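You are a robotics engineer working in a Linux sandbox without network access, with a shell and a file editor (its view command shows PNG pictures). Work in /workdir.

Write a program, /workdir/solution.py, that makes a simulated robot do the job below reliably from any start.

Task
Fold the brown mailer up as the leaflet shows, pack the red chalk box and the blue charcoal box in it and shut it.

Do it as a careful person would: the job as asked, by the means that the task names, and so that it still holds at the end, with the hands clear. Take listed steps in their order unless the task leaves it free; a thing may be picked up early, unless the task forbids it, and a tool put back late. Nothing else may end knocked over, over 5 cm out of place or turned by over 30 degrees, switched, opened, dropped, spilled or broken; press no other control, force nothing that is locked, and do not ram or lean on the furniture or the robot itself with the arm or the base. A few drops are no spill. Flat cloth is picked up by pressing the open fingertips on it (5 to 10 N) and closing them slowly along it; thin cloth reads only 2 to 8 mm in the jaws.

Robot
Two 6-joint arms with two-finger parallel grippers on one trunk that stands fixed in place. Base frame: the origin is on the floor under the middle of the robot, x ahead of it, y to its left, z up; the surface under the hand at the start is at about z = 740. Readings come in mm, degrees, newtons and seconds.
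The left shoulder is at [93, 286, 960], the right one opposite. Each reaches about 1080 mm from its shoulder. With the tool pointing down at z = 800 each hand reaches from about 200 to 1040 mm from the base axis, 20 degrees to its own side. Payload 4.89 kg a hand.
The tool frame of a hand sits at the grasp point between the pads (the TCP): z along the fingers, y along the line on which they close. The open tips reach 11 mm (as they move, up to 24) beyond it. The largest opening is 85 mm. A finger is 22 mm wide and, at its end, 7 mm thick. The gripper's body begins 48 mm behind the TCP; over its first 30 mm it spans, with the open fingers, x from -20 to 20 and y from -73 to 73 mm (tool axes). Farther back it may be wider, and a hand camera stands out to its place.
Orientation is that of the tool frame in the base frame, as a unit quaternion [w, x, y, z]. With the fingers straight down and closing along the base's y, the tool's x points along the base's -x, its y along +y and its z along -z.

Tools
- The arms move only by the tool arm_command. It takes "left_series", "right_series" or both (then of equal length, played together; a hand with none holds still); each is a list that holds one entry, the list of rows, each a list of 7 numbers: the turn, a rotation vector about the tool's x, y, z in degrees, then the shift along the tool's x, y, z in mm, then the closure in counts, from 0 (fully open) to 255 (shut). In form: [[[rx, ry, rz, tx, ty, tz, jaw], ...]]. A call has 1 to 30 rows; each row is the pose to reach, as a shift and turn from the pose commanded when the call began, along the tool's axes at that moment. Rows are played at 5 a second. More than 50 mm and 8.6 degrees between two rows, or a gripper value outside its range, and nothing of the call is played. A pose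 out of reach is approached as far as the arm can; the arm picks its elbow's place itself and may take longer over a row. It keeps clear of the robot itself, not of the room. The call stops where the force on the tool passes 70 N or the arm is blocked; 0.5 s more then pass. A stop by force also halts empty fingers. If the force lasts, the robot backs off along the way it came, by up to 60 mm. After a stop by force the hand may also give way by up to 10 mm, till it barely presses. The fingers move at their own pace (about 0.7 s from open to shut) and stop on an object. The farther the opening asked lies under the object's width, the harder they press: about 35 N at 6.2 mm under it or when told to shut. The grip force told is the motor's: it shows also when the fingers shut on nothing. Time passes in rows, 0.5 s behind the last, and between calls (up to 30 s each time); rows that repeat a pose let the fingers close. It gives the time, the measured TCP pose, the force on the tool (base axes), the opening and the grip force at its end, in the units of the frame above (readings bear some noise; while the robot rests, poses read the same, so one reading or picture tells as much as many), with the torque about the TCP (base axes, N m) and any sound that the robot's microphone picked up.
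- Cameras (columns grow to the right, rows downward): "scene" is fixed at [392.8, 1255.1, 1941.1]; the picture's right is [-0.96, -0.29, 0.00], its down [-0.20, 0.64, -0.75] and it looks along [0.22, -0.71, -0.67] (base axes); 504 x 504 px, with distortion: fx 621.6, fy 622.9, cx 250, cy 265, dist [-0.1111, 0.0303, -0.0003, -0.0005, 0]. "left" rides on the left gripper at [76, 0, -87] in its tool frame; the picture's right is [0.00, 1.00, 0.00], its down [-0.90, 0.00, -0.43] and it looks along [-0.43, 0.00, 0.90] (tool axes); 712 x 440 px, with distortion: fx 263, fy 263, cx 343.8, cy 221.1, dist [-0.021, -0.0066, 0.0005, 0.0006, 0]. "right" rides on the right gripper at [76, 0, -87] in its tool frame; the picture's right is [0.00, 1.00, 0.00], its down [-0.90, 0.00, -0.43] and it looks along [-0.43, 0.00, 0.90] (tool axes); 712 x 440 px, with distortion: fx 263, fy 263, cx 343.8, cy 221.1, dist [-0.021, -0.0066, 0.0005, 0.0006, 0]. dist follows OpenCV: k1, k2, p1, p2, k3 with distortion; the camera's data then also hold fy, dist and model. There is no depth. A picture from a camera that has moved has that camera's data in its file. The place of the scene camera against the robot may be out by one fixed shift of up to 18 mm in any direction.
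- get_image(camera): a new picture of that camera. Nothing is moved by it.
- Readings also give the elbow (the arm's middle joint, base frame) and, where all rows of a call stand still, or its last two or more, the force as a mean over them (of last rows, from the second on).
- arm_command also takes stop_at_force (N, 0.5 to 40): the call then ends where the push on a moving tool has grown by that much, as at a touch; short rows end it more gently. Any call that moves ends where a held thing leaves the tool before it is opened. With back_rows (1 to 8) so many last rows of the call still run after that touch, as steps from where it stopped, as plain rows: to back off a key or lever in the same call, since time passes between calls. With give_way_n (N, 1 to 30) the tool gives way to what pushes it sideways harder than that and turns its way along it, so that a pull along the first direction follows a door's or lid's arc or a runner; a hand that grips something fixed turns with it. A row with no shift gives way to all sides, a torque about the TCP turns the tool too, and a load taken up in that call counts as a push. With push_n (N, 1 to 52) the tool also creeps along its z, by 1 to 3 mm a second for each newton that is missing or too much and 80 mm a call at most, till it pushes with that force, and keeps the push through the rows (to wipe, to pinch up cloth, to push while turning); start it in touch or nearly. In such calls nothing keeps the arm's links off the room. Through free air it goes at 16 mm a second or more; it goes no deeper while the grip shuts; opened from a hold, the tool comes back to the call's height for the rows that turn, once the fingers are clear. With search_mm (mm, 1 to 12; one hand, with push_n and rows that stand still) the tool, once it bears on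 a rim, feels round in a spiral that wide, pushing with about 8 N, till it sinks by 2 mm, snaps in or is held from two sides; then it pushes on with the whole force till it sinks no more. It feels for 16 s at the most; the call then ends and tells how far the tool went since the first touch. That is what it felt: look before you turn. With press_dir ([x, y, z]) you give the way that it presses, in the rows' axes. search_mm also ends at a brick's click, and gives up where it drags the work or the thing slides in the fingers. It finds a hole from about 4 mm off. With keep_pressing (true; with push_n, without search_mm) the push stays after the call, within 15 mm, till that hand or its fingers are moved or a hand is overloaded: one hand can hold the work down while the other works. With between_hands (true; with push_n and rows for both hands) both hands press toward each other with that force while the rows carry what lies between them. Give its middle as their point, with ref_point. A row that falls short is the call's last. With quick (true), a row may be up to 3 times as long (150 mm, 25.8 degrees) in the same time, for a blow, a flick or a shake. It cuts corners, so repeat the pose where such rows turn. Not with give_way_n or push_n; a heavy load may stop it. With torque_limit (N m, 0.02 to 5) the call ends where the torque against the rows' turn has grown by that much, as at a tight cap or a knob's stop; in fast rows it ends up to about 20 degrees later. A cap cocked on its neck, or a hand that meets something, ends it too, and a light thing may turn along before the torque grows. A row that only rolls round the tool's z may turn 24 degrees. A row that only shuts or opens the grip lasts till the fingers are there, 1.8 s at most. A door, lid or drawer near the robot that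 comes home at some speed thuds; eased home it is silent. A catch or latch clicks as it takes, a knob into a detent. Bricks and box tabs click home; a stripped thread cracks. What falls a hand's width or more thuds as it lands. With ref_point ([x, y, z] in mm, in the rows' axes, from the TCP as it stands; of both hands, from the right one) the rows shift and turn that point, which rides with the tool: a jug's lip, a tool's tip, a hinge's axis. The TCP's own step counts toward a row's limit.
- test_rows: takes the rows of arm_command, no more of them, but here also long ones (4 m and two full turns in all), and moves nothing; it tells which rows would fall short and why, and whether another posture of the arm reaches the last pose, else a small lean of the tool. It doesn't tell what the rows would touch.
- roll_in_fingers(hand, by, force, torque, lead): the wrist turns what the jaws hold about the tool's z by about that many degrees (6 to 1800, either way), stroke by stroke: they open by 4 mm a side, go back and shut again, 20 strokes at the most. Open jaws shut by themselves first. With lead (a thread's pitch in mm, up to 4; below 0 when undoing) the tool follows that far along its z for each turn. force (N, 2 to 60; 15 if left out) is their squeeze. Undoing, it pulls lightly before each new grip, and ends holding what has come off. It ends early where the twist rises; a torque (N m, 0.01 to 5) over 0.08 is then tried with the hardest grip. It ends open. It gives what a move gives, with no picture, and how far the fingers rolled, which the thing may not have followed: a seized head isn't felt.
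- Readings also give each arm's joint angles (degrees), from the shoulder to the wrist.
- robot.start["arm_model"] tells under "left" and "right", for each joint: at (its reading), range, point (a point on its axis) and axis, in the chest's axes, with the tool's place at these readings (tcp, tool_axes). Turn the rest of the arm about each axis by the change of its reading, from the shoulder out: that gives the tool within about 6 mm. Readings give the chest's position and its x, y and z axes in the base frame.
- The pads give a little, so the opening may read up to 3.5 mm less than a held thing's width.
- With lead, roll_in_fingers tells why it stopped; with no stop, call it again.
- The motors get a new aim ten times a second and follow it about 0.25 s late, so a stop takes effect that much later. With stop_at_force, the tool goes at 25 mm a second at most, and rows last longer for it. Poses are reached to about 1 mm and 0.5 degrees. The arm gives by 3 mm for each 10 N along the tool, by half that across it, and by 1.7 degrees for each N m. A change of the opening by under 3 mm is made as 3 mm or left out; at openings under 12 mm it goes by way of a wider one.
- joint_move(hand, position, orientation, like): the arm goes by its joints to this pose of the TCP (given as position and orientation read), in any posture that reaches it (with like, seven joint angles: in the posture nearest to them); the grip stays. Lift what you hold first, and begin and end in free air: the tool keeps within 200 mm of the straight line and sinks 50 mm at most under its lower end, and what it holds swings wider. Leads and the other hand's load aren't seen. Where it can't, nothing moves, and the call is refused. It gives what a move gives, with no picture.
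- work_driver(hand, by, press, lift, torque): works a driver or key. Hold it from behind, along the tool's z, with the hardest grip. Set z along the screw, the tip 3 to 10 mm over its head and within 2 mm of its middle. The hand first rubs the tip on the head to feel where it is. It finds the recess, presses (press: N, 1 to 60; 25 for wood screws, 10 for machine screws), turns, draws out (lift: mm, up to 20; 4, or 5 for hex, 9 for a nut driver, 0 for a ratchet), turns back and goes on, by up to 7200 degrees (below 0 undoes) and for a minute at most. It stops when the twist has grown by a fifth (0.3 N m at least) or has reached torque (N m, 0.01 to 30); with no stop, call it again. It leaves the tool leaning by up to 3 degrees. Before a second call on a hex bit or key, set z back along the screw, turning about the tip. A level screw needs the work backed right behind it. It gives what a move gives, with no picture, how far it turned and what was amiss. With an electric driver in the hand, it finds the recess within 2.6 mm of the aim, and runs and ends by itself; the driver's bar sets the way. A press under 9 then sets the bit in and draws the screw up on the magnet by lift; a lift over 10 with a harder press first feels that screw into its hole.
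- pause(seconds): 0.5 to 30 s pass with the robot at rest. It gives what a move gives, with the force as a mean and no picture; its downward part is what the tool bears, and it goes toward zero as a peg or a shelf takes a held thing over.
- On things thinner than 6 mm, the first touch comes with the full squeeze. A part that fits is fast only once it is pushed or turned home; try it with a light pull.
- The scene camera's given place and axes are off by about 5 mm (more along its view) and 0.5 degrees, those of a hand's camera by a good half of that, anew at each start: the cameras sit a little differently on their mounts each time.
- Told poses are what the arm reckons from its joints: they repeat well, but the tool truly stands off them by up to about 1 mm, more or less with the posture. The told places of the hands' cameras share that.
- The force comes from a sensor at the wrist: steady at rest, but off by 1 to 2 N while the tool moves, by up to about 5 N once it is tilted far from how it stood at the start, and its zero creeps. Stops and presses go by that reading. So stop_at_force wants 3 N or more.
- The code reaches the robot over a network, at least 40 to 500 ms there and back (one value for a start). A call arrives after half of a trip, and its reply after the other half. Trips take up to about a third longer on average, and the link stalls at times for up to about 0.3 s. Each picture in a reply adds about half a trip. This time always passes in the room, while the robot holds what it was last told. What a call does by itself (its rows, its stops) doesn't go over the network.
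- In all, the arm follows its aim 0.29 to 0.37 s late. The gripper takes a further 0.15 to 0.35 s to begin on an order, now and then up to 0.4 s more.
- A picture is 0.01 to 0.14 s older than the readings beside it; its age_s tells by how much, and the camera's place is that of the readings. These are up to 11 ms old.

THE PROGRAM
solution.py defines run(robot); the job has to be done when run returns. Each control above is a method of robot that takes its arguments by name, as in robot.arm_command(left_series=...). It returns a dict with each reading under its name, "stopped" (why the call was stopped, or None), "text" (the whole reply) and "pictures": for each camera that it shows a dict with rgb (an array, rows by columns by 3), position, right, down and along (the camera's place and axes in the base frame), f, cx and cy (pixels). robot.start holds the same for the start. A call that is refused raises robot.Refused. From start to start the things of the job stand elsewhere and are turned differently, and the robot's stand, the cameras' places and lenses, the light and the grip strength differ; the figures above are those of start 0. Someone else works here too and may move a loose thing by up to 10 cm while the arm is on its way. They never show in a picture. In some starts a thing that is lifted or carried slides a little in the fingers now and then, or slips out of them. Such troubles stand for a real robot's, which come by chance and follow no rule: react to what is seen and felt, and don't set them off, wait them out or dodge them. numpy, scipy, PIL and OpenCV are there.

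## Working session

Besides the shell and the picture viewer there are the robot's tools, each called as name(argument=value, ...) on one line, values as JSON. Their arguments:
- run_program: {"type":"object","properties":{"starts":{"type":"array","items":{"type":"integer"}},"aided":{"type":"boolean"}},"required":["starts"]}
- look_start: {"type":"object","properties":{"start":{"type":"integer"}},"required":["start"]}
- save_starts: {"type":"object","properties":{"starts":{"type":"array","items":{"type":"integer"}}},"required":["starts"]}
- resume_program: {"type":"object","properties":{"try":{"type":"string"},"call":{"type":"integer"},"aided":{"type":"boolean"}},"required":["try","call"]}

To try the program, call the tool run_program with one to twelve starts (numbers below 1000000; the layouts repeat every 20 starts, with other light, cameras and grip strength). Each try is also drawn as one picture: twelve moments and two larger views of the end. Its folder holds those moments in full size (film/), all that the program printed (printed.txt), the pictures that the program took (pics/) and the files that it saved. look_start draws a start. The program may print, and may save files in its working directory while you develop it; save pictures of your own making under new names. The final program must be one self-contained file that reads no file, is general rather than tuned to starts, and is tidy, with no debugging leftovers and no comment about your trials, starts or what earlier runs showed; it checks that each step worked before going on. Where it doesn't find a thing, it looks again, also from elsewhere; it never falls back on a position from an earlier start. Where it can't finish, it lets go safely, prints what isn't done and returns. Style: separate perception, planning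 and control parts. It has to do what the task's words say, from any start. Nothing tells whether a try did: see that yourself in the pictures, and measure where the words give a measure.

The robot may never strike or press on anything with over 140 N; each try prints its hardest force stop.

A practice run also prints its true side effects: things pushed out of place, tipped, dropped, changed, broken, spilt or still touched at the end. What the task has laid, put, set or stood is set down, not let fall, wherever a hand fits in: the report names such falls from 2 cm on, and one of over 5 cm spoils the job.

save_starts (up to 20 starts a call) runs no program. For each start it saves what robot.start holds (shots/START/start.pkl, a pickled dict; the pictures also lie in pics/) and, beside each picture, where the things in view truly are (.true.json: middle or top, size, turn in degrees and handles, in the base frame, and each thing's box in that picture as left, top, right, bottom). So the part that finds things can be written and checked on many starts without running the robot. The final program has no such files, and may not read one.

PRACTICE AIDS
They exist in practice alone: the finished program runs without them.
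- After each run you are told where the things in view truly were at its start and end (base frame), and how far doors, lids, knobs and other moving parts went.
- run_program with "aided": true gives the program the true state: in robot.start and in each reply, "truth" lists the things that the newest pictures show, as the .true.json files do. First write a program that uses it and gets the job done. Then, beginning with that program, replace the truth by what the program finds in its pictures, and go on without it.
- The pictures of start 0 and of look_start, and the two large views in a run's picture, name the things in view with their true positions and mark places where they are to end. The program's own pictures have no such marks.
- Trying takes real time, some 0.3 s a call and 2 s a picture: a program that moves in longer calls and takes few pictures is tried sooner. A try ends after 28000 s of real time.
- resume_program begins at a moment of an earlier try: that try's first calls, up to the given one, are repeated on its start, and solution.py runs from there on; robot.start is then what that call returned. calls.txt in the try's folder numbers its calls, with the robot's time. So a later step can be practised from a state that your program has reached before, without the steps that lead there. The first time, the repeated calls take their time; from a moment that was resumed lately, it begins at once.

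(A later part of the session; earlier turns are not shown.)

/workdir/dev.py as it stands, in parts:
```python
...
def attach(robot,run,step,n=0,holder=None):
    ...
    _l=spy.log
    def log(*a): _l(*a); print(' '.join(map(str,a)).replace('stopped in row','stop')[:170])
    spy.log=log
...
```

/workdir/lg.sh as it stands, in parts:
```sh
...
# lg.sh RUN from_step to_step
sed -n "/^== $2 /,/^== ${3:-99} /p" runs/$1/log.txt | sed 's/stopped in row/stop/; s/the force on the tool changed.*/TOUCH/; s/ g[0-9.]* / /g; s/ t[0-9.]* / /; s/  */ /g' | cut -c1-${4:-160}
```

run_program(starts=[14,25,41,45,12,58], aided=true)

```text
start 14: the program ran to its end; ended at 796 s after 297 calls; force stops 0; side effects: none; picture: runs/073_start14/film.png
truly, at the start (base frame, mm): brown mailer middle [781.0, 103.0, 741.0], turned -64.0 degrees; red chalk box middle [838.0, -239.0, 748.0], turned -107.0 degrees; brown mailer inside top [784.0, 105.0, 743.0], turned -64.0 degrees; blue charcoal box middle [729.0, 366.0, 748.0], turned 21.0 degrees; brown mailer left inner wall middle [702.0, 267.0, 741.0], turned to -0.0 degrees (shut 90.0, open 0.0); brown mailer left wall top middle [716.0, 238.0, 741.0], turned to -0.0 degrees (shut 90.0, open 0.0); brown mailer left outer wall middle [730.0, 209.0, 741.0], turned to -0.0 degrees (shut 90.0, open 0.0); brown mailer left back ear middle [805.0, 235.0, 741.0], turned to 0.0 degrees (shut 90.0, open 0.0); brown mailer left front ear middle [663.0, 166.0, 741.0], turned to -0.0 degrees (shut 90.0, open 0.0); brown mailer left lid wing middle [882.0, 261.0, 741.0], turned to 0.0 degrees (shut 90.0, open 0.0); brown mailer back wall middle [853.0, 138.0, 741.0], turned to -0.0 degrees (shut 90.0, open 0.0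); brown mailer front wall middle [708.0, 69.0, 741.0], turned to 0.0 degrees (shut 90.0, open 0.0); brown mailer right front ear middle [756.0, -28.0, 741.0], turned to -0.0 degrees (shut 90.0, open 0.0); brown mailer lid middle [924.0, 173.0, 741.0], turned to -0.0 degrees (shut 90.0, open 0.0); yellow t-shirt middle [986.0, 501.0, 772.0], its own corners (two of the hem, then the upper outer ends) [[1000.0, 416.0, 742.0], [982.0, 493.0, 741.0], [1084.0, 549.0, 741.0], [912.0, 444.0, 741.0]], the middle of its top edge [1013.0, 591.0, 742.0], 21% lying open; brown mailer tuck flap middle [992.0, 205.0, 741.0], turned to -0.0 degrees (shut 90.0, open 0.0)
truly, at the end (base frame, mm): brown mailer middle [674.0, 0.0, 741.0], turned -90.0 degrees; red chalk box middle [664.0, -14.0, 751.0], turned -90.0 degrees; brown mailer inside top [678.0, 0.0, 743.0], turned -90.0 degrees; blue charcoal box middle [706.0, 4.0, 751.0], turned -90.0 degrees; brown mailer right wall top middle [673.0, -85.0, 799.0], turned to 90.6 degrees (shut 90.0, open 0.0); brown mailer left wall top middle [674.0, 85.0, 800.0], turned to 89.4 degrees (shut 90.0, open 0.0); brown mailer right outer wall middle [673.0, -89.0, 771.0], turned to 89.5 degrees (shut 90.0, open 0.0); brown mailer left outer wall middle [674.0, 89.0, 771.0], turned to 89.5 degrees (shut 90.0, open 0.0); brown mailer right lid wing middle [674.0, -76.0, 776.0], turned to 91.4 degrees (shut 90.0, open 0.0); brown mailer left lid wing middle [675.0, 77.0, 776.0], turned to 90.9 degrees (shut 90.0, open 0.0); brown mailer right inner wall middle [674.0, -81.0, 771.0], turned to 88.7 degrees (shut 90.0, open 0.0); brown mailer left inner wall middle [674.0, 81.0, 771.0], turned to 89.9 degrees (shut 90.0, open 0.0); brown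 mailer lid middle [674.0, 0.0, 797.0], turned to 91.1 degrees (shut 90.0, open 0.0); brown mailer front wall middle [622.0, 0.0, 770.0], turned to 89.2 degrees (shut 90.0, open 0.0); brown mailer tuck flap middle [625.0, 0.0, 770.0], turned to 88.5 degrees (shut 90.0, open 0.0); brown mailer back wall middle [725.0, 0.0, 771.0], turned to 91.2 degrees (shut 90.0, open 0.0)
truly, parts that move: brown mailer left inner wall turns from 90 (shut) to 0 (open) degrees: -0 at the start, -0 to 108.4 on the way, 89.9 at the end; brown mailer left wall top turns from 90 (shut) to 0 (open) degrees: -0 at the start, -0 to 99.4 on the way, 89.4 at the end; brown mailer left outer wall turns from 90 (shut) to 0 (open) degrees: -0 at the start, -0 to 90.4 on the way, 89.5 at the end; brown mailer left back ear turns from 90 (shut) to 0 (open) degrees: 0 at the start, -22.8 to 141.6 on the way, 89.4 at the end; brown mailer left front ear turns from 90 (shut) to 0 (open) degrees: -0 at the start, -22.2 to 148 on the way, 89.4 at the end; brown mailer left lid wing turns from 90 (shut) to 0 (open) degrees: 0 at the start, 0 to 157.8 on the way, 90.9 at the end; brown mailer back wall turns from 90 (shut) to 0 (open) degrees: -0 at the start, -0.2 to 144.6 on the way, 91.2 at the end; brown mailer front wall turns from 90 (shut) to 0 (open) degrees: 0 at the start, -0.4 to 144.4 on the way, 89.2 at the end
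calls 297 B=91 F=89 M=(0,0,1,0,0) blue=(-4,32,11,0,0) lbe=89 lfe=89 lid=91 lin=90 lout=90 ltop=89 lwing=91 rbe=89 red=(14,-10,11,0,0) rfe=89 rin=89 rout=90 rtop=91 rwing=91 tuck=88

start 25: the program ran to its end; ended at 843 s after 312 calls; force stops 0; side effects: none; picture: runs/073_start25/film.png
truly, at the start (base frame, mm): brown mailer middle [748.0, 190.0, 741.0], turned -126.0 degrees; red chalk box middle [852.0, -102.0, 748.0], turned -128.0 degrees; brown mailer inside top [752.0, 188.0, 743.0], turned -126.0 degrees; blue charcoal box middle [719.0, 442.0, 748.0], turned 44.0 degrees; brown mailer left front ear middle [746.0, 324.0, 741.0], turned to -0.0 degrees (shut 90.0, open 0.0); brown mailer front wall middle [683.0, 237.0, 741.0], turned to 0.0 degrees (shut 90.0, open 0.0); brown mailer left outer wall middle [817.0, 286.0, 741.0], turned to -0.0 degrees (shut 90.0, open 0.0); brown mailer left wall top middle [835.0, 312.0, 741.0], turned to -0.0 degrees (shut 90.0, open 0.0); brown mailer left inner wall middle [854.0, 338.0, 741.0], turned to -0.0 degrees (shut 90.0, open 0.0); brown mailer right front ear middle [621.0, 149.0, 741.0], turned to -0.0 degrees (shut 90.0, open 0.0); brown mailer left back ear middle [875.0, 232.0, 741.0], turned to 0.0 degrees (shut 90.0, open 0.0); brown mailer right outer wall middle [680.0, 95.0, 741.0], turned to -0.0 degrees (shut 90.0, open 0.0); brown mailer back wall middle [814.0, 144.0, 741.0], turned to -0.0 degrees (shut 90.0, open 0.0); brown mailer right wall top middle [661.0, 68.0, 741.0], turned to -0.0 degrees (shut 90.0, open 0.0)
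truly, at the end (base frame, mm): brown mailer middle [675.0, 0.0, 741.0], turned -90.0 degrees; red chalk box middle [664.0, -13.0, 751.0], turned -91.0 degrees; brown mailer inside top [679.0, 0.0, 743.0], turned -90.0 degrees; blue charcoal box middle [706.0, 7.0, 751.0], turned -89.0 degrees; brown mailer left wall top middle [676.0, 85.0, 800.0], turned to 89.3 degrees (shut 90.0, open 0.0); brown mailer right wall top middle [674.0, -86.0, 799.0], turned to 91.5 degrees (shut 90.0, open 0.0); brown mailer left outer wall middle [676.0, 88.0, 771.0], turned to 89.5 degrees (shut 90.0, open 0.0); brown mailer right outer wall middle [674.0, -89.0, 771.0], turned to 89.5 degrees (shut 90.0, open 0.0); brown mailer left lid wing middle [677.0, 76.0, 776.0], turned to 91.5 degrees (shut 90.0, open 0.0); brown mailer left inner wall middle [675.0, 81.0, 771.0], turned to 90.0 degrees (shut 90.0, open 0.0); brown mailer right inner wall middle [674.0, -82.0, 771.0], turned to 87.8 degrees (shut 90.0, open 0.0); brown mailer right lid wing middle [675.0, -74.0, 776.0], turned to 98.7 degrees (shut 90.0, open 0.0); brown mailer lid middle [675.0, 0.0, 797.0], turned to 91.3 degrees (shut 90.0, open 0.0); brown mailer front wall middle [623.0, 0.0, 770.0], turned to 89.2 degrees (shut 90.0, open 0.0); brown mailer tuck flap middle [626.0, 0.0, 770.0], turned to 88.2 degrees (shut 90.0, open 0.0); brown mailer back wall middle [726.0, -1.0, 771.0], turned to 91.2 degrees (shut 90.0, open 0.0)
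truly, parts that move: brown mailer left front ear turns from 90 (shut) to 0 (open) degrees: -0 at the start, -26.6 to 144.3 on the way, 89.4 at the end; brown mailer front wall turns from 90 (shut) to 0 (open) degrees: 0 at the start, -0.4 to 146 on the way, 89.2 at the end; brown mailer left outer wall turns from 90 (shut) to 0 (open) degrees: -0 at the start, -0 to 90.4 on the way, 89.5 at the end; brown mailer left wall top turns from 90 (shut) to 0 (open) degrees: -0 at the start, -0 to 99.3 on the way, 89.3 at the end; brown mailer left inner wall turns from 90 (shut) to 0 (open) degrees: -0 at the start, -0 to 109.5 on the way, 90 at the end; brown mailer right front ear turns from 90 (shut) to 0 (open) degrees: -0 at the start, -26.6 to 147.7 on the way, 89.4 at the end; brown mailer left back ear turns from 90 (shut) to 0 (open) degrees: 0 at the start, -24.8 to 144.8 on the way, 89.4 at the end; brown mailer right outer wall turns from 90 (shut) to 0 (open) degrees: -0 at the start, -0 to 91.6 on the way, 89.5 at the end
calls 312 B=91 F=89 M=(0,1,1,0,0) blue=(-7,32,11,1,0) lbe=89 lfe=89 lid=91 lin=90 lout=90 ltop=89 lwing=92 rbe=90 red=(13,-10,11,-1,0) rfe=89 rin=88 rout=90 rtop=92 rwing=99 tuck=88

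start 41: the program ran to its end; ended at 797 s after 303 calls; force stops 0; side effects: none; picture: runs/073_start41/film.png
truly, at the start (base frame, mm): brown mailer middle [764.0, -29.0, 741.0], turned 2.0 degrees; red chalk box middle [774.0, -286.0, 748.0], turned -113.0 degrees; brown mailer inside top [764.0, -25.0, 743.0], turned 2.0 degrees; blue charcoal box middle [804.0, 297.0, 748.0], turned 180.0 degrees; brown mailer left lid wing middle [661.0, 127.0, 741.0], turned to 0.0 degrees (shut 90.0, open 0.0); brown mailer left front ear middle [659.0, -112.0, 741.0], turned to -0.0 degrees (shut 90.0, open 0.0); brown mailer left inner wall middle [583.0, -35.0, 741.0], turned to -0.0 degrees (shut 90.0, open 0.0); brown mailer left wall top middle [614.0, -34.0, 741.0], turned to -0.0 degrees (shut 90.0, open 0.0); brown mailer tuck flap middle [757.0, 205.0, 741.0], turned to -0.0 degrees (shut 90.0, open 0.0); brown mailer left outer wall middle [647.0, -33.0, 741.0], turned to -0.0 degrees (shut 90.0, open 0.0); brown mailer left back ear middle [654.0, 46.0, 741.0], turned to 0.0 degrees (shut 90.0, open 0.0); brown mailer lid middle [759.0, 130.0, 741.0], turned to -0.0 degrees (shut 90.0, open 0.0); brown mailer front wall middle [767.0, -109.0, 741.0], turned to 0.0 degrees (shut 90.0, open 0.0); brown mailer back wall middle [762.0, 51.0, 741.0], turned to -0.0 degrees (shut 90.0, open 0.0)
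truly, at the end (base frame, mm): brown mailer middle [674.0, -1.0, 741.0], turned -90.0 degrees; red chalk box middle [662.0, -15.0, 751.0], turned -90.0 degrees; brown mailer inside top [678.0, -1.0, 743.0], turned -90.0 degrees; blue charcoal box middle [706.0, -6.0, 751.0], turned 90.0 degrees; brown mailer right wall top middle [674.0, -86.0, 799.0], turned to 90.8 degrees (shut 90.0, open 0.0); brown mailer left wall top middle [674.0, 84.0, 800.0], turned to 89.6 degrees (shut 90.0, open 0.0); brown mailer right outer wall middle [674.0, -90.0, 771.0], turned to 89.5 degrees (shut 90.0, open 0.0); brown mailer left outer wall middle [674.0, 87.0, 771.0], turned to 89.5 degrees (shut 90.0, open 0.0); brown mailer right lid wing middle [674.0, -76.0, 777.0], turned to 96.6 degrees (shut 90.0, open 0.0); brown mailer right inner wall middle [674.0, -82.0, 771.0], turned to 88.5 degrees (shut 90.0, open 0.0); brown mailer left lid wing middle [674.0, 75.0, 777.0], turned to 93.7 degrees (shut 90.0, open 0.0); brown mailer left inner wall middle [674.0, 80.0, 771.0], turned to 89.6 degrees (shut 90.0, open 0.0); brown mailer lid middle [674.0, -1.0, 798.0], turned to 90.5 degrees (shut 90.0, open 0.0); brown mailer tuck flap middle [625.0, -1.0, 771.0], turned to 89.1 degrees (shut 90.0, open 0.0); brown mailer front wall middle [622.0, -1.0, 770.0], turned to 89.2 degrees (shut 90.0, open 0.0); brown mailer back wall middle [725.0, -1.0, 771.0], turned to 91.2 degrees (shut 90.0, open 0.0)
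truly, parts that move: brown mailer left lid wing turns from 90 (shut) to 0 (open) degrees: 0 at the start, 0 to 163 on the way, 93.7 at the end; brown mailer left front ear turns from 90 (shut) to 0 (open) degrees: -0 at the start, -25.9 to 149.8 on the way, 89.4 at the end; brown mailer left inner wall turns from 90 (shut) to 0 (open) degrees: -0 at the start, -0 to 109.5 on the way, 89.6 at the end; brown mailer left wall top turns from 90 (shut) to 0 (open) degrees: -0 at the start, -0 to 99.3 on the way, 89.6 at the end; brown mailer tuck flap turns from 90 (shut) to 0 (open) degrees: -0 at the start, -0 to 139 on the way, 89.1 at the end; brown mailer left outer wall turns from 90 (shut) to 0 (open) degrees: -0 at the start, -0.2 to 90.4 on the way, 89.5 at the end; brown mailer left back ear turns from 90 (shut) to 0 (open) degrees: 0 at the start, -27.9 to 143.7 on the way, 89.4 at the end; brown mailer lid turns from 90 (shut) to 0 (open) degrees: -0 at the start, -63.5 to 91.4 on the way, 90.5 at the end
calls 303 B=91 F=89 M=(1,0,1,0,0) blue=(6,32,11,180,0) lbe=89 lfe=89 lid=90 lin=90 lout=90 ltop=90 lwing=94 rbe=90 red=(15,-12,11,0,0) rfe=89 rin=88 rout=90 rtop=91 rwing=97 tuck=89

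start 45: the program ran to its end; ended at 821 s after 299 calls; force stops 0; side effects: none; picture: runs/073_start45/film.png
truly, at the start (base frame, mm): brown mailer middle [748.0, 191.0, 741.0], turned -126.0 degrees; red chalk box middle [852.0, -102.0, 748.0], turned -128.0 degrees; brown mailer inside top [751.0, 188.0, 743.0], turned -126.0 degrees; blue charcoal box middle [719.0, 442.0, 748.0], turned 44.0 degrees; brown mailer right inner wall middle [643.0, 43.0, 741.0], turned to -0.0 degrees (shut 90.0, open 0.0); brown mailer right wall top middle [661.0, 69.0, 741.0], turned to -0.0 degrees (shut 90.0, open 0.0); brown mailer right back ear middle [750.0, 57.0, 741.0], turned to 0.0 degrees (shut 90.0, open 0.0); brown mailer right outer wall middle [680.0, 95.0, 741.0], turned to -0.0 degrees (shut 90.0, open 0.0); brown mailer right lid wing middle [821.0, 18.0, 741.0], turned to 0.0 degrees (shut 90.0, open 0.0); brown mailer front wall middle [683.0, 237.0, 741.0], turned to 0.0 degrees (shut 90.0, open 0.0); brown mailer left front ear middle [746.0, 324.0, 741.0], turned to -0.0 degrees (shut 90.0, open 0.0); brown mailer right front ear middle [621.0, 149.0, 741.0], turned to -0.0 degrees (shut 90.0, open 0.0); brown mailer left outer wall middle [816.0, 286.0, 741.0], turned to -0.0 degrees (shut 90.0, open 0.0); brown mailer left wall top middle [835.0, 313.0, 741.0], turned to -0.0 degrees (shut 90.0, open 0.0); brown mailer back wall middle [814.0, 144.0, 741.0], turned to -0.0 degrees (shut 90.0, open 0.0); brown mailer lid middle [878.0, 98.0, 741.0], turned to -0.0 degrees (shut 90.0, open 0.0)
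truly, at the end (base frame, mm): brown mailer middle [674.0, -1.0, 741.0], turned -90.0 degrees; red chalk box middle [663.0, -12.0, 751.0], turned -90.0 degrees; brown mailer inside top [678.0, -1.0, 743.0], turned -90.0 degrees; blue charcoal box middle [706.0, 4.0, 751.0], turned -90.0 degrees; brown mailer right wall top middle [673.0, -86.0, 800.0], turned to 90.3 degrees (shut 90.0, open 0.0); brown mailer left wall top middle [674.0, 85.0, 800.0], turned to 89.9 degrees (shut 90.0, open 0.0); brown mailer right outer wall middle [673.0, -89.0, 771.0], turned to 89.5 degrees (shut 90.0, open 0.0); brown mailer left outer wall middle [674.0, 88.0, 771.0], turned to 89.5 degrees (shut 90.0, open 0.0); brown mailer right lid wing middle [674.0, -76.0, 776.0], turned to 94.3 degrees (shut 90.0, open 0.0); brown mailer right inner wall middle [673.0, -82.0, 771.0], turned to 89.0 degrees (shut 90.0, open 0.0); brown mailer left lid wing middle [675.0, 75.0, 776.0], turned to 93.6 degrees (shut 90.0, open 0.0); brown mailer left inner wall middle [674.0, 81.0, 771.0], turned to 89.4 degrees (shut 90.0, open 0.0); brown mailer lid middle [674.0, -1.0, 797.0], turned to 91.2 degrees (shut 90.0, open 0.0); brown mailer front wall middle [622.0, 0.0, 770.0], turned to 89.2 degrees (shut 90.0, open 0.0); brown mailer tuck flap middle [625.0, 0.0, 770.0], turned to 88.4 degrees (shut 90.0, open 0.0); brown mailer back wall middle [724.0, -1.0, 771.0], turned to 91.2 degrees (shut 90.0, open 0.0)
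truly, parts that move: brown mailer right inner wall turns from 90 (shut) to 0 (open) degrees: -0 at the start, -0 to 110.2 on the way, 89 at the end; brown mailer right wall top turns from 90 (shut) to 0 (open) degrees: -0 at the start, -0 to 94.9 on the way, 90.3 at the end; brown mailer right back ear turns from 90 (shut) to 0 (open) degrees: 0 at the start, -23 to 146.5 on the way, 89.4 at the end; brown mailer right outer wall turns from 90 (shut) to 0 (open) degrees: -0 at the start, -0 to 90.4 on the way, 89.5 at the end; brown mailer right lid wing turns from 90 (shut) to 0 (open) degrees: 0 at the start, 0 to 162.4 on the way, 94.3 at the end; brown mailer front wall turns from 90 (shut) to 0 (open) degrees: 0 at the start, -0.4 to 146.5 on the way, 89.2 at the end; brown mailer left front ear turns from 90 (shut) to 0 (open) degrees: -0 at the start, -27.9 to 149.3 on the way, 89.4 at the end; brown mailer right front ear turns from 90 (shut) to 0 (open) degrees: -0 at the start, -27.9 to 147.3 on the way, 89.4 at the end
calls 299 B=91 F=89 M=(1,0,1,0,0) blue=(-4,32,11,0,0) lbe=89 lfe=89 lid=91 lin=89 lout=90 ltop=90 lwing=94 rbe=89 red=(12,-11,11,0,0) rfe=89 rin=89 rout=90 rtop=90 rwing=94 tuck=88

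start 12: the program ran to its end; ended at 814 s after 307 calls; force stops 0; side effects: none; picture: runs/073_start12/film.png
truly, at the start (base frame, mm): brown mailer middle [765.0, 155.0, 741.0], turned -67.0 degrees; red chalk box middle [766.0, -280.0, 748.0], turned -58.0 degrees; brown mailer inside top [769.0, 156.0, 743.0], turned -67.0 degrees; blue charcoal box middle [824.0, 413.0, 748.0], turned -20.0 degrees; brown mailer left inner wall middle [696.0, 322.0, 741.0], turned to -0.0 degrees (shut 90.0, open 0.0); brown mailer left wall top middle [708.0, 293.0, 741.0], turned to -0.0 degrees (shut 90.0, open 0.0); brown mailer left outer wall middle [720.0, 263.0, 741.0], turned to -0.0 degrees (shut 90.0, open 0.0); brown mailer left back ear middle [797.0, 284.0, 741.0], turned to 0.0 degrees (shut 90.0, open 0.0); brown mailer left front ear middle [651.0, 224.0, 741.0], turned to -0.0 degrees (shut 90.0, open 0.0); brown mailer left lid wing middle [875.0, 307.0, 741.0], turned to 0.0 degrees (shut 90.0, open 0.0); brown mailer back wall middle [840.0, 186.0, 741.0], turned to -0.0 degrees (shut 90.0, open 0.0); brown mailer right front ear middle [734.0, 25.0, 741.0], turned to -0.0 degrees (shut 90.0, open 0.0); brown mailer front wall middle [691.0, 124.0, 741.0], turned to 0.0 degrees (shut 90.0, open 0.0); brown mailer lid middle [913.0, 216.0, 741.0], turned to -0.0 degrees (shut 90.0, open 0.0); brown mailer right inner wall middle [835.0, -13.0, 741.0], turned to -0.0 degrees (shut 90.0, open 0.0); brown mailer right wall top middle [823.0, 16.0, 741.0], turned to -0.0 degrees (shut 90.0, open 0.0)
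truly, at the end (base frame, mm): brown mailer middle [674.0, 0.0, 741.0], turned -90.0 degrees; red chalk box middle [663.0, -13.0, 751.0], turned -90.0 degrees; brown mailer inside top [678.0, 0.0, 743.0], turned -90.0 degrees; blue charcoal box middle [705.0, 6.0, 751.0], turned -90.0 degrees; brown mailer right wall top middle [674.0, -85.0, 799.0], turned to 91.0 degrees (shut 90.0, open 0.0); brown mailer left wall top middle [674.0, 85.0, 800.0], turned to 89.3 degrees (shut 90.0, open 0.0); brown mailer right outer wall middle [674.0, -89.0, 771.0], turned to 89.5 degrees (shut 90.0, open 0.0); brown mailer left outer wall middle [675.0, 88.0, 771.0], turned to 89.5 degrees (shut 90.0, open 0.0); brown mailer right lid wing middle [675.0, -75.0, 776.0], turned to 95.6 degrees (shut 90.0, open 0.0); brown mailer right inner wall middle [674.0, -82.0, 771.0], turned to 88.3 degrees (shut 90.0, open 0.0); brown mailer left lid wing middle [675.0, 76.0, 776.0], turned to 91.0 degrees (shut 90.0, open 0.0); brown mailer left inner wall middle [674.0, 81.0, 771.0], turned to 90.0 degrees (shut 90.0, open 0.0); brown mailer lid middle [675.0, 0.0, 797.0], turned to 91.2 degrees (shut 90.0, open 0.0); brown mailer front wall middle [622.0, 0.0, 770.0], turned to 89.3 degrees (shut 90.0, open 0.0); brown mailer tuck flap middle [625.0, 0.0, 770.0], turned to 88.4 degrees (shut 90.0, open 0.0); brown mailer back wall middle [725.0, 0.0, 771.0], turned to 91.2 degrees (shut 90.0, open 0.0)
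truly, parts that move: brown mailer left inner wall turns from 90 (shut) to 0 (open) degrees: -0 at the start, -0 to 109.7 on the way, 90 at the end; brown mailer left wall top turns from 90 (shut) to 0 (open) degrees: -0 at the start, -0 to 99.2 on the way, 89.3 at the end; brown mailer left outer wall turns from 90 (shut) to 0 (open) degrees: -0 at the start, -0 to 90.4 on the way, 89.5 at the end; brown mailer left back ear turns from 90 (shut) to 0 (open) degrees: 0 at the start, -27.9 to 146.4 on the way, 89.4 at the end; brown mailer left front ear turns from 90 (shut) to 0 (open) degrees: -0 at the start, -21.6 to 145 on the way, 89.4 at the end; brown mailer left lid wing turns from 90 (shut) to 0 (open) degrees: 0 at the start, 0 to 158.3 on the way, 91 at the end; brown mailer back wall turns from 90 (shut) to 0 (open) degrees: -0 at the start, -0.3 to 147 on the way, 91.2 at the end; brown mailer right front ear turns from 90 (shut) to 0 (open) degrees: -0 at the start, -21.6 to 149 on the way, 89.4 at the end
calls 307 B=91 F=89 M=(0,0,1,0,0) blue=(-6,31,11,0,0) lbe=89 lfe=89 lid=91 lin=90 lout=90 ltop=89 lwing=91 rbe=89 red=(13,-11,11,0,0) rfe=89 rin=88 rout=90 rtop=91 rwing=96 tuck=88

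start 58: the program ran to its end; ended at 814 s after 300 calls; force stops 0; side effects: none; picture: runs/073_start58/film.png
truly, at the start (base frame, mm): brown mailer middle [748.0, 42.0, 741.0], turned -118.0 degrees; red chalk box middle [719.0, -236.0, 748.0], turned 135.0 degrees; brown mailer inside top [752.0, 40.0, 743.0], turned -118.0 degrees; blue charcoal box middle [838.0, 366.0, 748.0], turned -156.0 degrees; brown mailer right inner wall middle [663.0, -119.0, 741.0], turned to -0.0 degrees (shut 90.0, open 0.0); brown mailer right wall top middle [678.0, -91.0, 741.0], turned to -0.0 degrees (shut 90.0, open 0.0); brown mailer right outer wall middle [693.0, -62.0, 741.0], turned to -0.0 degrees (shut 90.0, open 0.0); brown mailer right front ear middle [628.0, -16.0, 741.0], turned to -0.0 degrees (shut 90.0, open 0.0); brown mailer right back ear middle [768.0, -90.0, 741.0], turned to 0.0 degrees (shut 90.0, open 0.0); brown mailer right lid wing middle [843.0, -120.0, 741.0], turned to 0.0 degrees (shut 90.0, open 0.0); brown mailer front wall middle [677.0, 79.0, 741.0], turned to 0.0 degrees (shut 90.0, open 0.0); brown mailer back wall middle [819.0, 4.0, 741.0], turned to -0.0 degrees (shut 90.0, open 0.0)
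truly, at the end (base frame, mm): brown mailer middle [674.0, 0.0, 741.0], turned -90.0 degrees; red chalk box middle [664.0, -8.0, 751.0], turned 89.0 degrees; brown mailer inside top [678.0, 0.0, 743.0], turned -90.0 degrees; blue charcoal box middle [706.0, 3.0, 751.0], turned 90.0 degrees; brown mailer right wall top middle [673.0, -86.0, 800.0], turned to 90.0 degrees (shut 90.0, open 0.0); brown mailer left wall top middle [674.0, 85.0, 800.0], turned to 90.0 degrees (shut 90.0, open 0.0); brown mailer right outer wall middle [673.0, -89.0, 771.0], turned to 89.5 degrees (shut 90.0, open 0.0); brown mailer left outer wall middle [674.0, 88.0, 771.0], turned to 89.5 degrees (shut 90.0, open 0.0); brown mailer right inner wall middle [673.0, -82.0, 771.0], turned to 89.3 degrees (shut 90.0, open 0.0); brown mailer right lid wing middle [674.0, -75.0, 777.0], turned to 96.6 degrees (shut 90.0, open 0.0); brown mailer left lid wing middle [675.0, 75.0, 776.0], turned to 94.9 degrees (shut 90.0, open 0.0); brown mailer left inner wall middle [674.0, 81.0, 771.0], turned to 89.2 degrees (shut 90.0, open 0.0); brown mailer lid middle [674.0, 0.0, 797.0], turned to 91.1 degrees (shut 90.0, open 0.0); brown mailer front wall middle [622.0, 0.0, 770.0], turned to 89.2 degrees (shut 90.0, open 0.0); brown mailer tuck flap middle [625.0, 0.0, 770.0], turned to 88.4 degrees (shut 90.0, open 0.0); brown mailer back wall middle [724.0, -1.0, 771.0], turned to 91.2 degrees (shut 90.0, open 0.0)
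truly, parts that move: brown mailer right inner wall turns from 90 (shut) to 0 (open) degrees: -0 at the start, -0 to 110.4 on the way, 89.3 at the end; brown mailer right wall top turns from 90 (shut) to 0 (open) degrees: -0 at the start, -0 to 94.9 on the way, 90 at the end; brown mailer right outer wall turns from 90 (shut) to 0 (open) degrees: -0 at the start, -0 to 90.5 on the way, 89.5 at the end; brown mailer right front ear turns from 90 (shut) to 0 (open) degrees: -0 at the start, -44.4 to 148.4 on the way, 89.4 at the end; brown mailer right back ear turns from 90 (shut) to 0 (open) degrees: 0 at the start, -20.4 to 146.8 on the way, 89.4 at the end; brown mailer right lid wing turns from 90 (shut) to 0 (open) degrees: 0 at the start, 0 to 167.3 on the way, 96.6 at the end; brown mailer front wall turns from 90 (shut) to 0 (open) degrees: 0 at the start, -0.2 to 151 on the way, 89.2 at the end; brown mailer back wall turns from 90 (shut) to 0 (open) degrees: -0 at the start, -0.2 to 143.7 on the way, 91.2 at the end
calls 300 B=91 F=89 M=(0,0,1,0,0) blue=(-3,32,11,180,0) lbe=89 lfe=89 lid=91 lin=89 lout=90 ltop=90 lwing=95 rbe=89 red=(8,-10,11,179,0) rfe=89 rin=89 rout=90 rtop=90 rwing=97 tuck=88
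```

```bash
cd /workdir; for r in runs/073_*/log.txt; do echo $r; awk '/^== 7/,/^== 8/' $r | grep "found.press\|click$\|click \|roll.pinch" | sed 's/ t[0-9.]* / /; s/lbe=[0-9]* //; s/lfe=[0-9]* //; s/rbe=[0-9]* //; s/rfe=[0-9]* //; s/stopped.*//' | tail -n +2| cut -c1-125; echo -n "springs: "; grep spring $r | awk '{printf "%s ",$2}'; echo; echo -n "M at step ends: "; awk '/^== /{printf "%s:%s ",$2,m} {if (match($0,/M=\([^)]*\)/)) m=substr($0,RSTART+2,RLENGTH-2)}' $r | cut -d' ' -f4-; done
```

```text
runs/073_start12/log.txt
#149 roll.pinch_wall r:F[ 0.5 -4.1 -2.4] w9.1 g11.8 | M=(2,-4,1,0,0) rin=110 rout=90 rtop=70 
#155 found.press l:F[-2.4  5.9 24.4] w0.0 g20.6 | B=88 F=88 rin=94 rtop=86 heard: click
#169 roll.pinch_wall l:F[ 0.2 -1.9 -2.7] w9.4 g10.1 | lin=110 lout=90 ltop=70 
#174 found.press r:F[ 4.9 -1.5 23.9] w0.0 g21.8 | B=89 F=89 M=(1,-5,4,0,3) lin=97 ltop=83 heard: click
springs: 12.40 10.13 1.04 1.21 1.10 0.64 1.71 1.76 1.20 5.46 2.56 1.14 0.93 1.61 2.39 
M at step ends: 3:(0,5,2,1,0) 4:(0,3,1,1,0) 5:(2,0,1,0,0) 6:(2,-2,1,0,0) 7:(2,-5,1,0,0) 8:(1,0,2,0,0) 9:(-1,1,2,0,0) 10:(-1,0,2,0,1) 11:(-1,1,2,0,0) 12:(0,0,2,0,0) 
runs/073_start14/log.txt
#147 roll.pinch_wall r:F[ 2.3 -6.1 -7.4] w9.6 g4.8 | M=(2,-2,1,-1,0) rin=110 rtop=69 
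#153 found.press l:F[ 0.5  8.8 24.7] w0.0 g15.9 | B=82 M=(-1,-4,2,0,0) rin=101 rtop=80 
#154 latch.clicked r:F[ 0.2 -1.5  7.2] w9.6 g4.9 | B=83 F=88 M=(-1,-3,2,0,0) rin=91 rtop=89 heard: click
#168 roll.pinch_wall l:F[ 0.1 -0.1 -4. ] w9.6 g15.1 | M=(-1,-3,5,0,2) lin=108 lout=90 ltop=72 
#173 found.press r:F[ 1.3 -1.4 24.3] w0.0 g15.1 | B=89 F=89 M=(1,-5,4,0,3) lin=92 ltop=88 heard: click
springs: 8.66 9.49 1.20 0.50 1.80 1.22 1.70 2.15 1.44 4.75 2.36 1.79 1.53 2.22 1.88 
M at step ends: 3:(0,3,2,1,0) 4:(0,2,1,1,0) 5:(2,3,1,-1,0) 6:(2,0,1,-1,0) 7:(2,-2,1,-1,0) 8:(1,0,2,0,0) 9:(0,1,2,0,0) 10:(0,0,2,0,0) 11:(0,0,2,0,0) 12:(0,0,2,0,0) 
runs/073_start25/log.txt
#158 roll.pinch_wall r:F[ 1.5 -7.8 -5.9] w9.2 g14.1 | M=(3,-5,1,0,0) lout=44 rin=111 rtop=69 
#164 found.press l:F[-1.6  0.4 23.3] w0.0 g16.9 | F=83 M=(1,-5,2,0,1) rin=100 rtop=80 heard: click
#178 roll.pinch_wall l:F[-3.   0.2 -3.2] w9.6 g9.0 | M=(0,-4,4,0,1) lin=110 lout=90 ltop=71 
#183 found.press r:F[ 2.  -0.1 23.7] w0.0 g17.9 | B=89 F=89 M=(1,-6,4,0,3) lin=96 ltop=84 heard: click
springs: 10.69 7.61 1.03 1.85 1.02 1.15 2.10 2.14 2.78 5.26 1.31 0.81 1.67 2.42 1.99 24.25 
M at step ends: 3:(2,2,2,-1,0) 4:(1,-1,1,0,0) 5:(3,0,1,0,0) 6:(3,-2,1,0,0) 7:(4,-5,1,0,0) 8:(1,1,2,0,0) 9:(0,1,2,-1,0) 10:(0,0,2,0,0) 11:(0,0,2,0,0) 12:(0,1,2,0,0) 
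runs/073_start41/log.txt
#147 roll.pinch_wall r:F[ 1.7 -7.5 -0.7] w9.7 g8.2 | rin=111 
#153 found.press l:F[-3.1  1.  23.7] w0.0 g29.5 | B=88 F=88 M=(0,-4,2,0,1) rin=95 rtop=85 heard: click
#167 roll.pinch_wall l:F[-1.7  1.9 -2.2] w9.7 g13.6 | M=(0,-3,4,0,1) lin=110 lout=90 ltop=70 
#172 found.press r:F[-0.8 -0.8 24.5] w0.0 g29.6 | B=89 F=89 M=(0,-4,3,0,1) lin=95 ltop=85 heard: click
springs: 11.85 9.56 1.35 1.59 1.14 0.77 1.30 1.21 1.16 5.00 3.19 1.36 1.77 1.73 5.33 
M at step ends: 3:(-1,5,2,1,0) 4:(-1,4,1,1,0) 5:(1,2,1,-1,0) 6:(1,1,1,-1,0) 7:(3,-2,1,-1,0) 8:(1,-1,2,0,0) 9:(0,0,2,0,0) 10:(-1,0,2,0,0) 11:(-1,0,2,0,0) 12:(1,-1,2,0,0) 
runs/073_start45/log.txt
#149 roll.pinch_wall r:F[-2.  -0.3 -1.6] w9.8 g9.4 | rin=110 
#155 found.press l:F[-1.2  2.8 24.2] w0.0 g30.0 | rin=100 rtop=80 heard: click
#169 roll.pinch_wall l:F[ 0.   2.1 -1. ] w9.8 g13.3 | M=(-1,-2,4,0,1) lin=110 lout=90 ltop=70 rin=87 
#174 found.press r:F[ 1.7  1.9 23.8] w0.0 g32.3 | B=89 M=(1,-5,4,0,2) lin=98 ltop=82 heard: click
springs: 9.96 9.42 1.11 1.04 2.14 1.24 2.00 2.34 1.79 1.93 2.08 1.77 1.24 1.12 5.29 
M at step ends: 3:(0,3,2,-1,0) 4:(-1,0,1,0,0) 5:(0,1,2,0,0) 6:(0,0,1,0,0) 7:(-1,-3,1,0,0) 8:(1,0,2,0,0) 9:(0,0,2,0,0) 10:(0,0,2,0,0) 11:(0,0,2,0,0) 12:(1,-1,2,0,0) 
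runs/073_start58/log.txt
#150 roll.pinch_wall r:F[ 0.2  1.5 -2.3] w9.6 g10.6 | rin=110 
#156 found.press l:F[-4.6  0.  24.7] w0.0 g26.3 | rin=101 rtop=80 
#157 latch.clicked r:F[-1.6 -0.3  9.3] w9.6 g12.7 | B=88 F=88 M=(-1,-5,2,0,0) lid=0 rin=86 rtop=95 heard: click
#171 roll.pinch_wall l:F[ 0.3 -1.1 -2.9] w9.6 g17.9 | M=(0,-5,4,0,1) lin=110 lout=90 ltop=70 
#176 found.press r:F[-2.5 -0.1 23.8] w0.0 g26.3 | F=89 M=(0,-6,3,0,2) lin=100 ltop=81 heard: click
springs: 8.90 9.33 1.27 0.94 0.73 2.28 1.83 2.00 1.17 1.88 3.28 1.32 3.02 2.10 3.33 
M at step ends: 3:(0,-4,2,-2,0) 4:(0,-6,1,-2,0) 5:(-1,-1,2,0,0) 6:(-1,-3,1,0,0) 7:(-1,-6,1,0,0) 8:(1,-1,2,0,0) 9:(-1,0,2,0,0) 10:(-2,-1,2,0,0) 11:(-1,-1,2,0,0) 12:(1,-1,2,0,0) 
```

```bash
cd /workdir && awk '/^== 8/,/^== 10/' runs/073_start25/log.txt | sed 's/ t[0-9.]* / /; s/stopped in row/stop/' | cut -c1-170; awk '/^== 9/,/^== 10/' runs/073_start41/log.txt | sed 's/ t[0-9.]* / /; s/stopped in row/stop/' | cut -c1-170
```

```text
== 8 fold the lid's wings (after call 198)
#199 fold_wings r:F[ 0.1 -0.7 -0.5] w0.0 g18.9 |  
#200 fold_in_grip.gripped r:F[ 0.6 -1.2  0.1] w44.4 g0.1 | M=(0,1,2,0,0) 
#201 fold_in_grip.gripped r:F[-0.9  1.4  0.1] w3.0 g17.9 | M=(1,1,2,0,0) lid=0 rwing=0 
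#202 fold_in_grip.stroke r:F[-0.4  0.5  1.3] w3.3 g17.6 | M=(0,1,2,0,0) rwing=44 
#203 stroke.grip r:F[-0.4  0.9  1.2] w3.3 g18.0 | M=(1,1,2,0,0) 
#204 fold_in_grip.stroke r:F[ 0.3  0.1 -0.2] w0.0 g18.5 | rwing=23 
   spring 1.31 [0.5 0.5 1.1]
#205 fold.stroke r:F[-0.1 -0.5 -0.2] w0.0 g18.6 | M=(0,1,2,0,0) 
#206 fold.stroke r:F[-0.2 -1.5 -0.2] w0.0 g18.6 | M=(0,2,3,1,1) lbe=90 lfe=90 lid=-4 rwing=163 
#207 stroke.grip r:F[-0.5 -1.  -0.7] w0.0 g19.1 |  
#208 fold.stroke r:F[ 0.4 -0.7  0.3] w0.0 g18.3 | M=(1,1,2,0,0) lbe=89 lfe=89 lid=-2 rwing=95 
   spring 0.81 [ 0.5 -0.4 -0.5]
#209 fold.stroke r:F[ 0.5 -0.2  0.3] w0.0 g18.2 | rwing=94 
#210 fold.stroke r:F[-0.8 -1.2 -0.3] w0.0 g18.4 | M=(0,2,2,1,0) lbe=90 lfe=90 lid=-3 rwing=166 
#211 stroke.grip r:F[-0.5 -1.4 -0.3] w0.0 g18.6 |  
#212 fold.stroke r:F[ 0.2  0.1 -0.5] w0.0 g18.7 | M=(1,1,2,0,0) lbe=89 lfe=89 lid=-2 rwing=99 
   spring 1.67 [ 1.2 -1.  -0.6]
#213 fold_wings.hold_tray r:F[ 0.4 -0.1  1. ] w31.8 g0.1 | M=(0,1,2,0,0) 
#214 fold_wings.hold_tray r:F[-0.4  0.   1.7] w31.8 g0.1 | M=(1,1,2,0,0) 
#215 hold_tray.pinch_wall r:F[-0.2 -0.5  1.8] w9.6 g7.6 | M=(0,1,2,0,0) lbe=90 lfe=90 rbe=90 rfe=90 rin=87 rtop=94 
#216 let_go_of_wall.grip l:F[-2.8  1.  -1.4] w31.8 g0.1 | lbe=89 lfe=89 lin=88 ltop=92 
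#217 hold_tray.let_go_of_wall l:F[-2.5  0.9 -1.5] w31.8 g0.1 | rbe=89 rfe=89 
#218 fold_wings.hold_tray l:F[-0.1 -1.2 -1.4] w0.0 g18.4 |  
#219 fold_wings l:F[ 0.  -1.1 -1.5] w0.0 g18.2 |  
#220 fold_in_grip.gripped l:F[-0.1 -0.2 -0.3] w43.7 g0.0 |  
#221 fold_in_grip.gripped l:F[-0.4 -0.7 -1.1] w3.3 g17.5 | lid=1 
#222 fold_in_grip.stroke l:F[-2.   0.9 -1.8] w3.0 g18.4 | lwing=45 rbe=90 rfe=90 
#223 stroke.grip l:F[-1.7  1.3 -1.5] w3.0 g18.0 | rbe=89 rfe=89 
#224 fold_in_grip.stroke l:F[ 0.  -1.4 -1.8] w0.0 g19.0 | B=90 lid=0 lwing=21 rbe=90 
   spring 2.42 [ 2.  -1.3 -0.4]
#225 fold.stroke l:F[ 0.3 -0.4 -1.2] w0.0 g18.8 |  
#226 fold.stroke l:F[-1.7  0.1 -1.8] w0.0 g18.1 | M=(1,3,3,-2,1) lid=-3 lwing=159 rfe=90 rtop=93 
#227 stroke.grip l:F[-1.4 -0.1 -2.2] w0.0 g18.4 |  
#228 fold.stroke l:F[ 0.3 -1.1 -1.7] w0.0 g19.1 | B=89 M=(0,1,2,-1,0) lid=-2 lwing=92 rbe=89 rfe=89 
   spring 1.99 [ 0.3 -1.7 -1. ]
== 9 fold the tuck flap (after call 228)
#229 fold_in_grip.gripped l:F[-0.3  0.2  0.5] w49.6 g0.1 | M=(0,1,2,0,0) 
#230 fold_in_grip.gripped l:F[-1.   0.6  0.2] w3.0 g18.6 | lid=0 
#231 fold_in_grip.stroke l:F[ 7.1 -0.7 23.8] w12.6 g22.8 | B=91 M=(0,-2,1,0,0) lid=-68 rbe=90 rfe=90 tuck=117 
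#232 stroke.grip l:F[ 7.2 -0.5 23. ] w12.9 g23.0 |  
#233 fold_in_grip.stroke l:F[-0.2 -0.2 -0.4] w0.0 g18.2 | B=90 M=(0,0,2,0,0) lid=-37 rfe=89 
   spring 24.25 [-1.1  8.2 22.8]
== 10 pack the blue charcoal box (after call 233)
== 9 fold the tuck flap (after call 213)
#214 fold_in_grip.gripped l:F[-0.3 -0.1  0.3] w50.4 g0.0 | M=(-1,0,2,0,0) 
#215 fold_in_grip.gripped l:F[-0.6 -0.2  0.6] w2.9 g31.7 | lid=0 rbe=89 
#216 fold_in_grip.stroke l:F[-3.1 -3.6  4.5] w2.9 g32.1 | B=87 M=(-1,0,2,0,1) lid=-63 rfe=89 tuck=139 
#217 stroke.grip l:F[-3.3 -3.3  4. ] w2.9 g31.6 | B=88 lid=-64 
#218 fold_in_grip.stroke l:F[-0.3 -0.1 -0.1] w0.0 g29.9 | B=89 M=(-1,0,2,0,0) lid=-35 rbe=90 rfe=90 
   spring 5.33 [-3.1 -2.7  3.4]
== 10 pack the blue charcoal box (after call 218)
```

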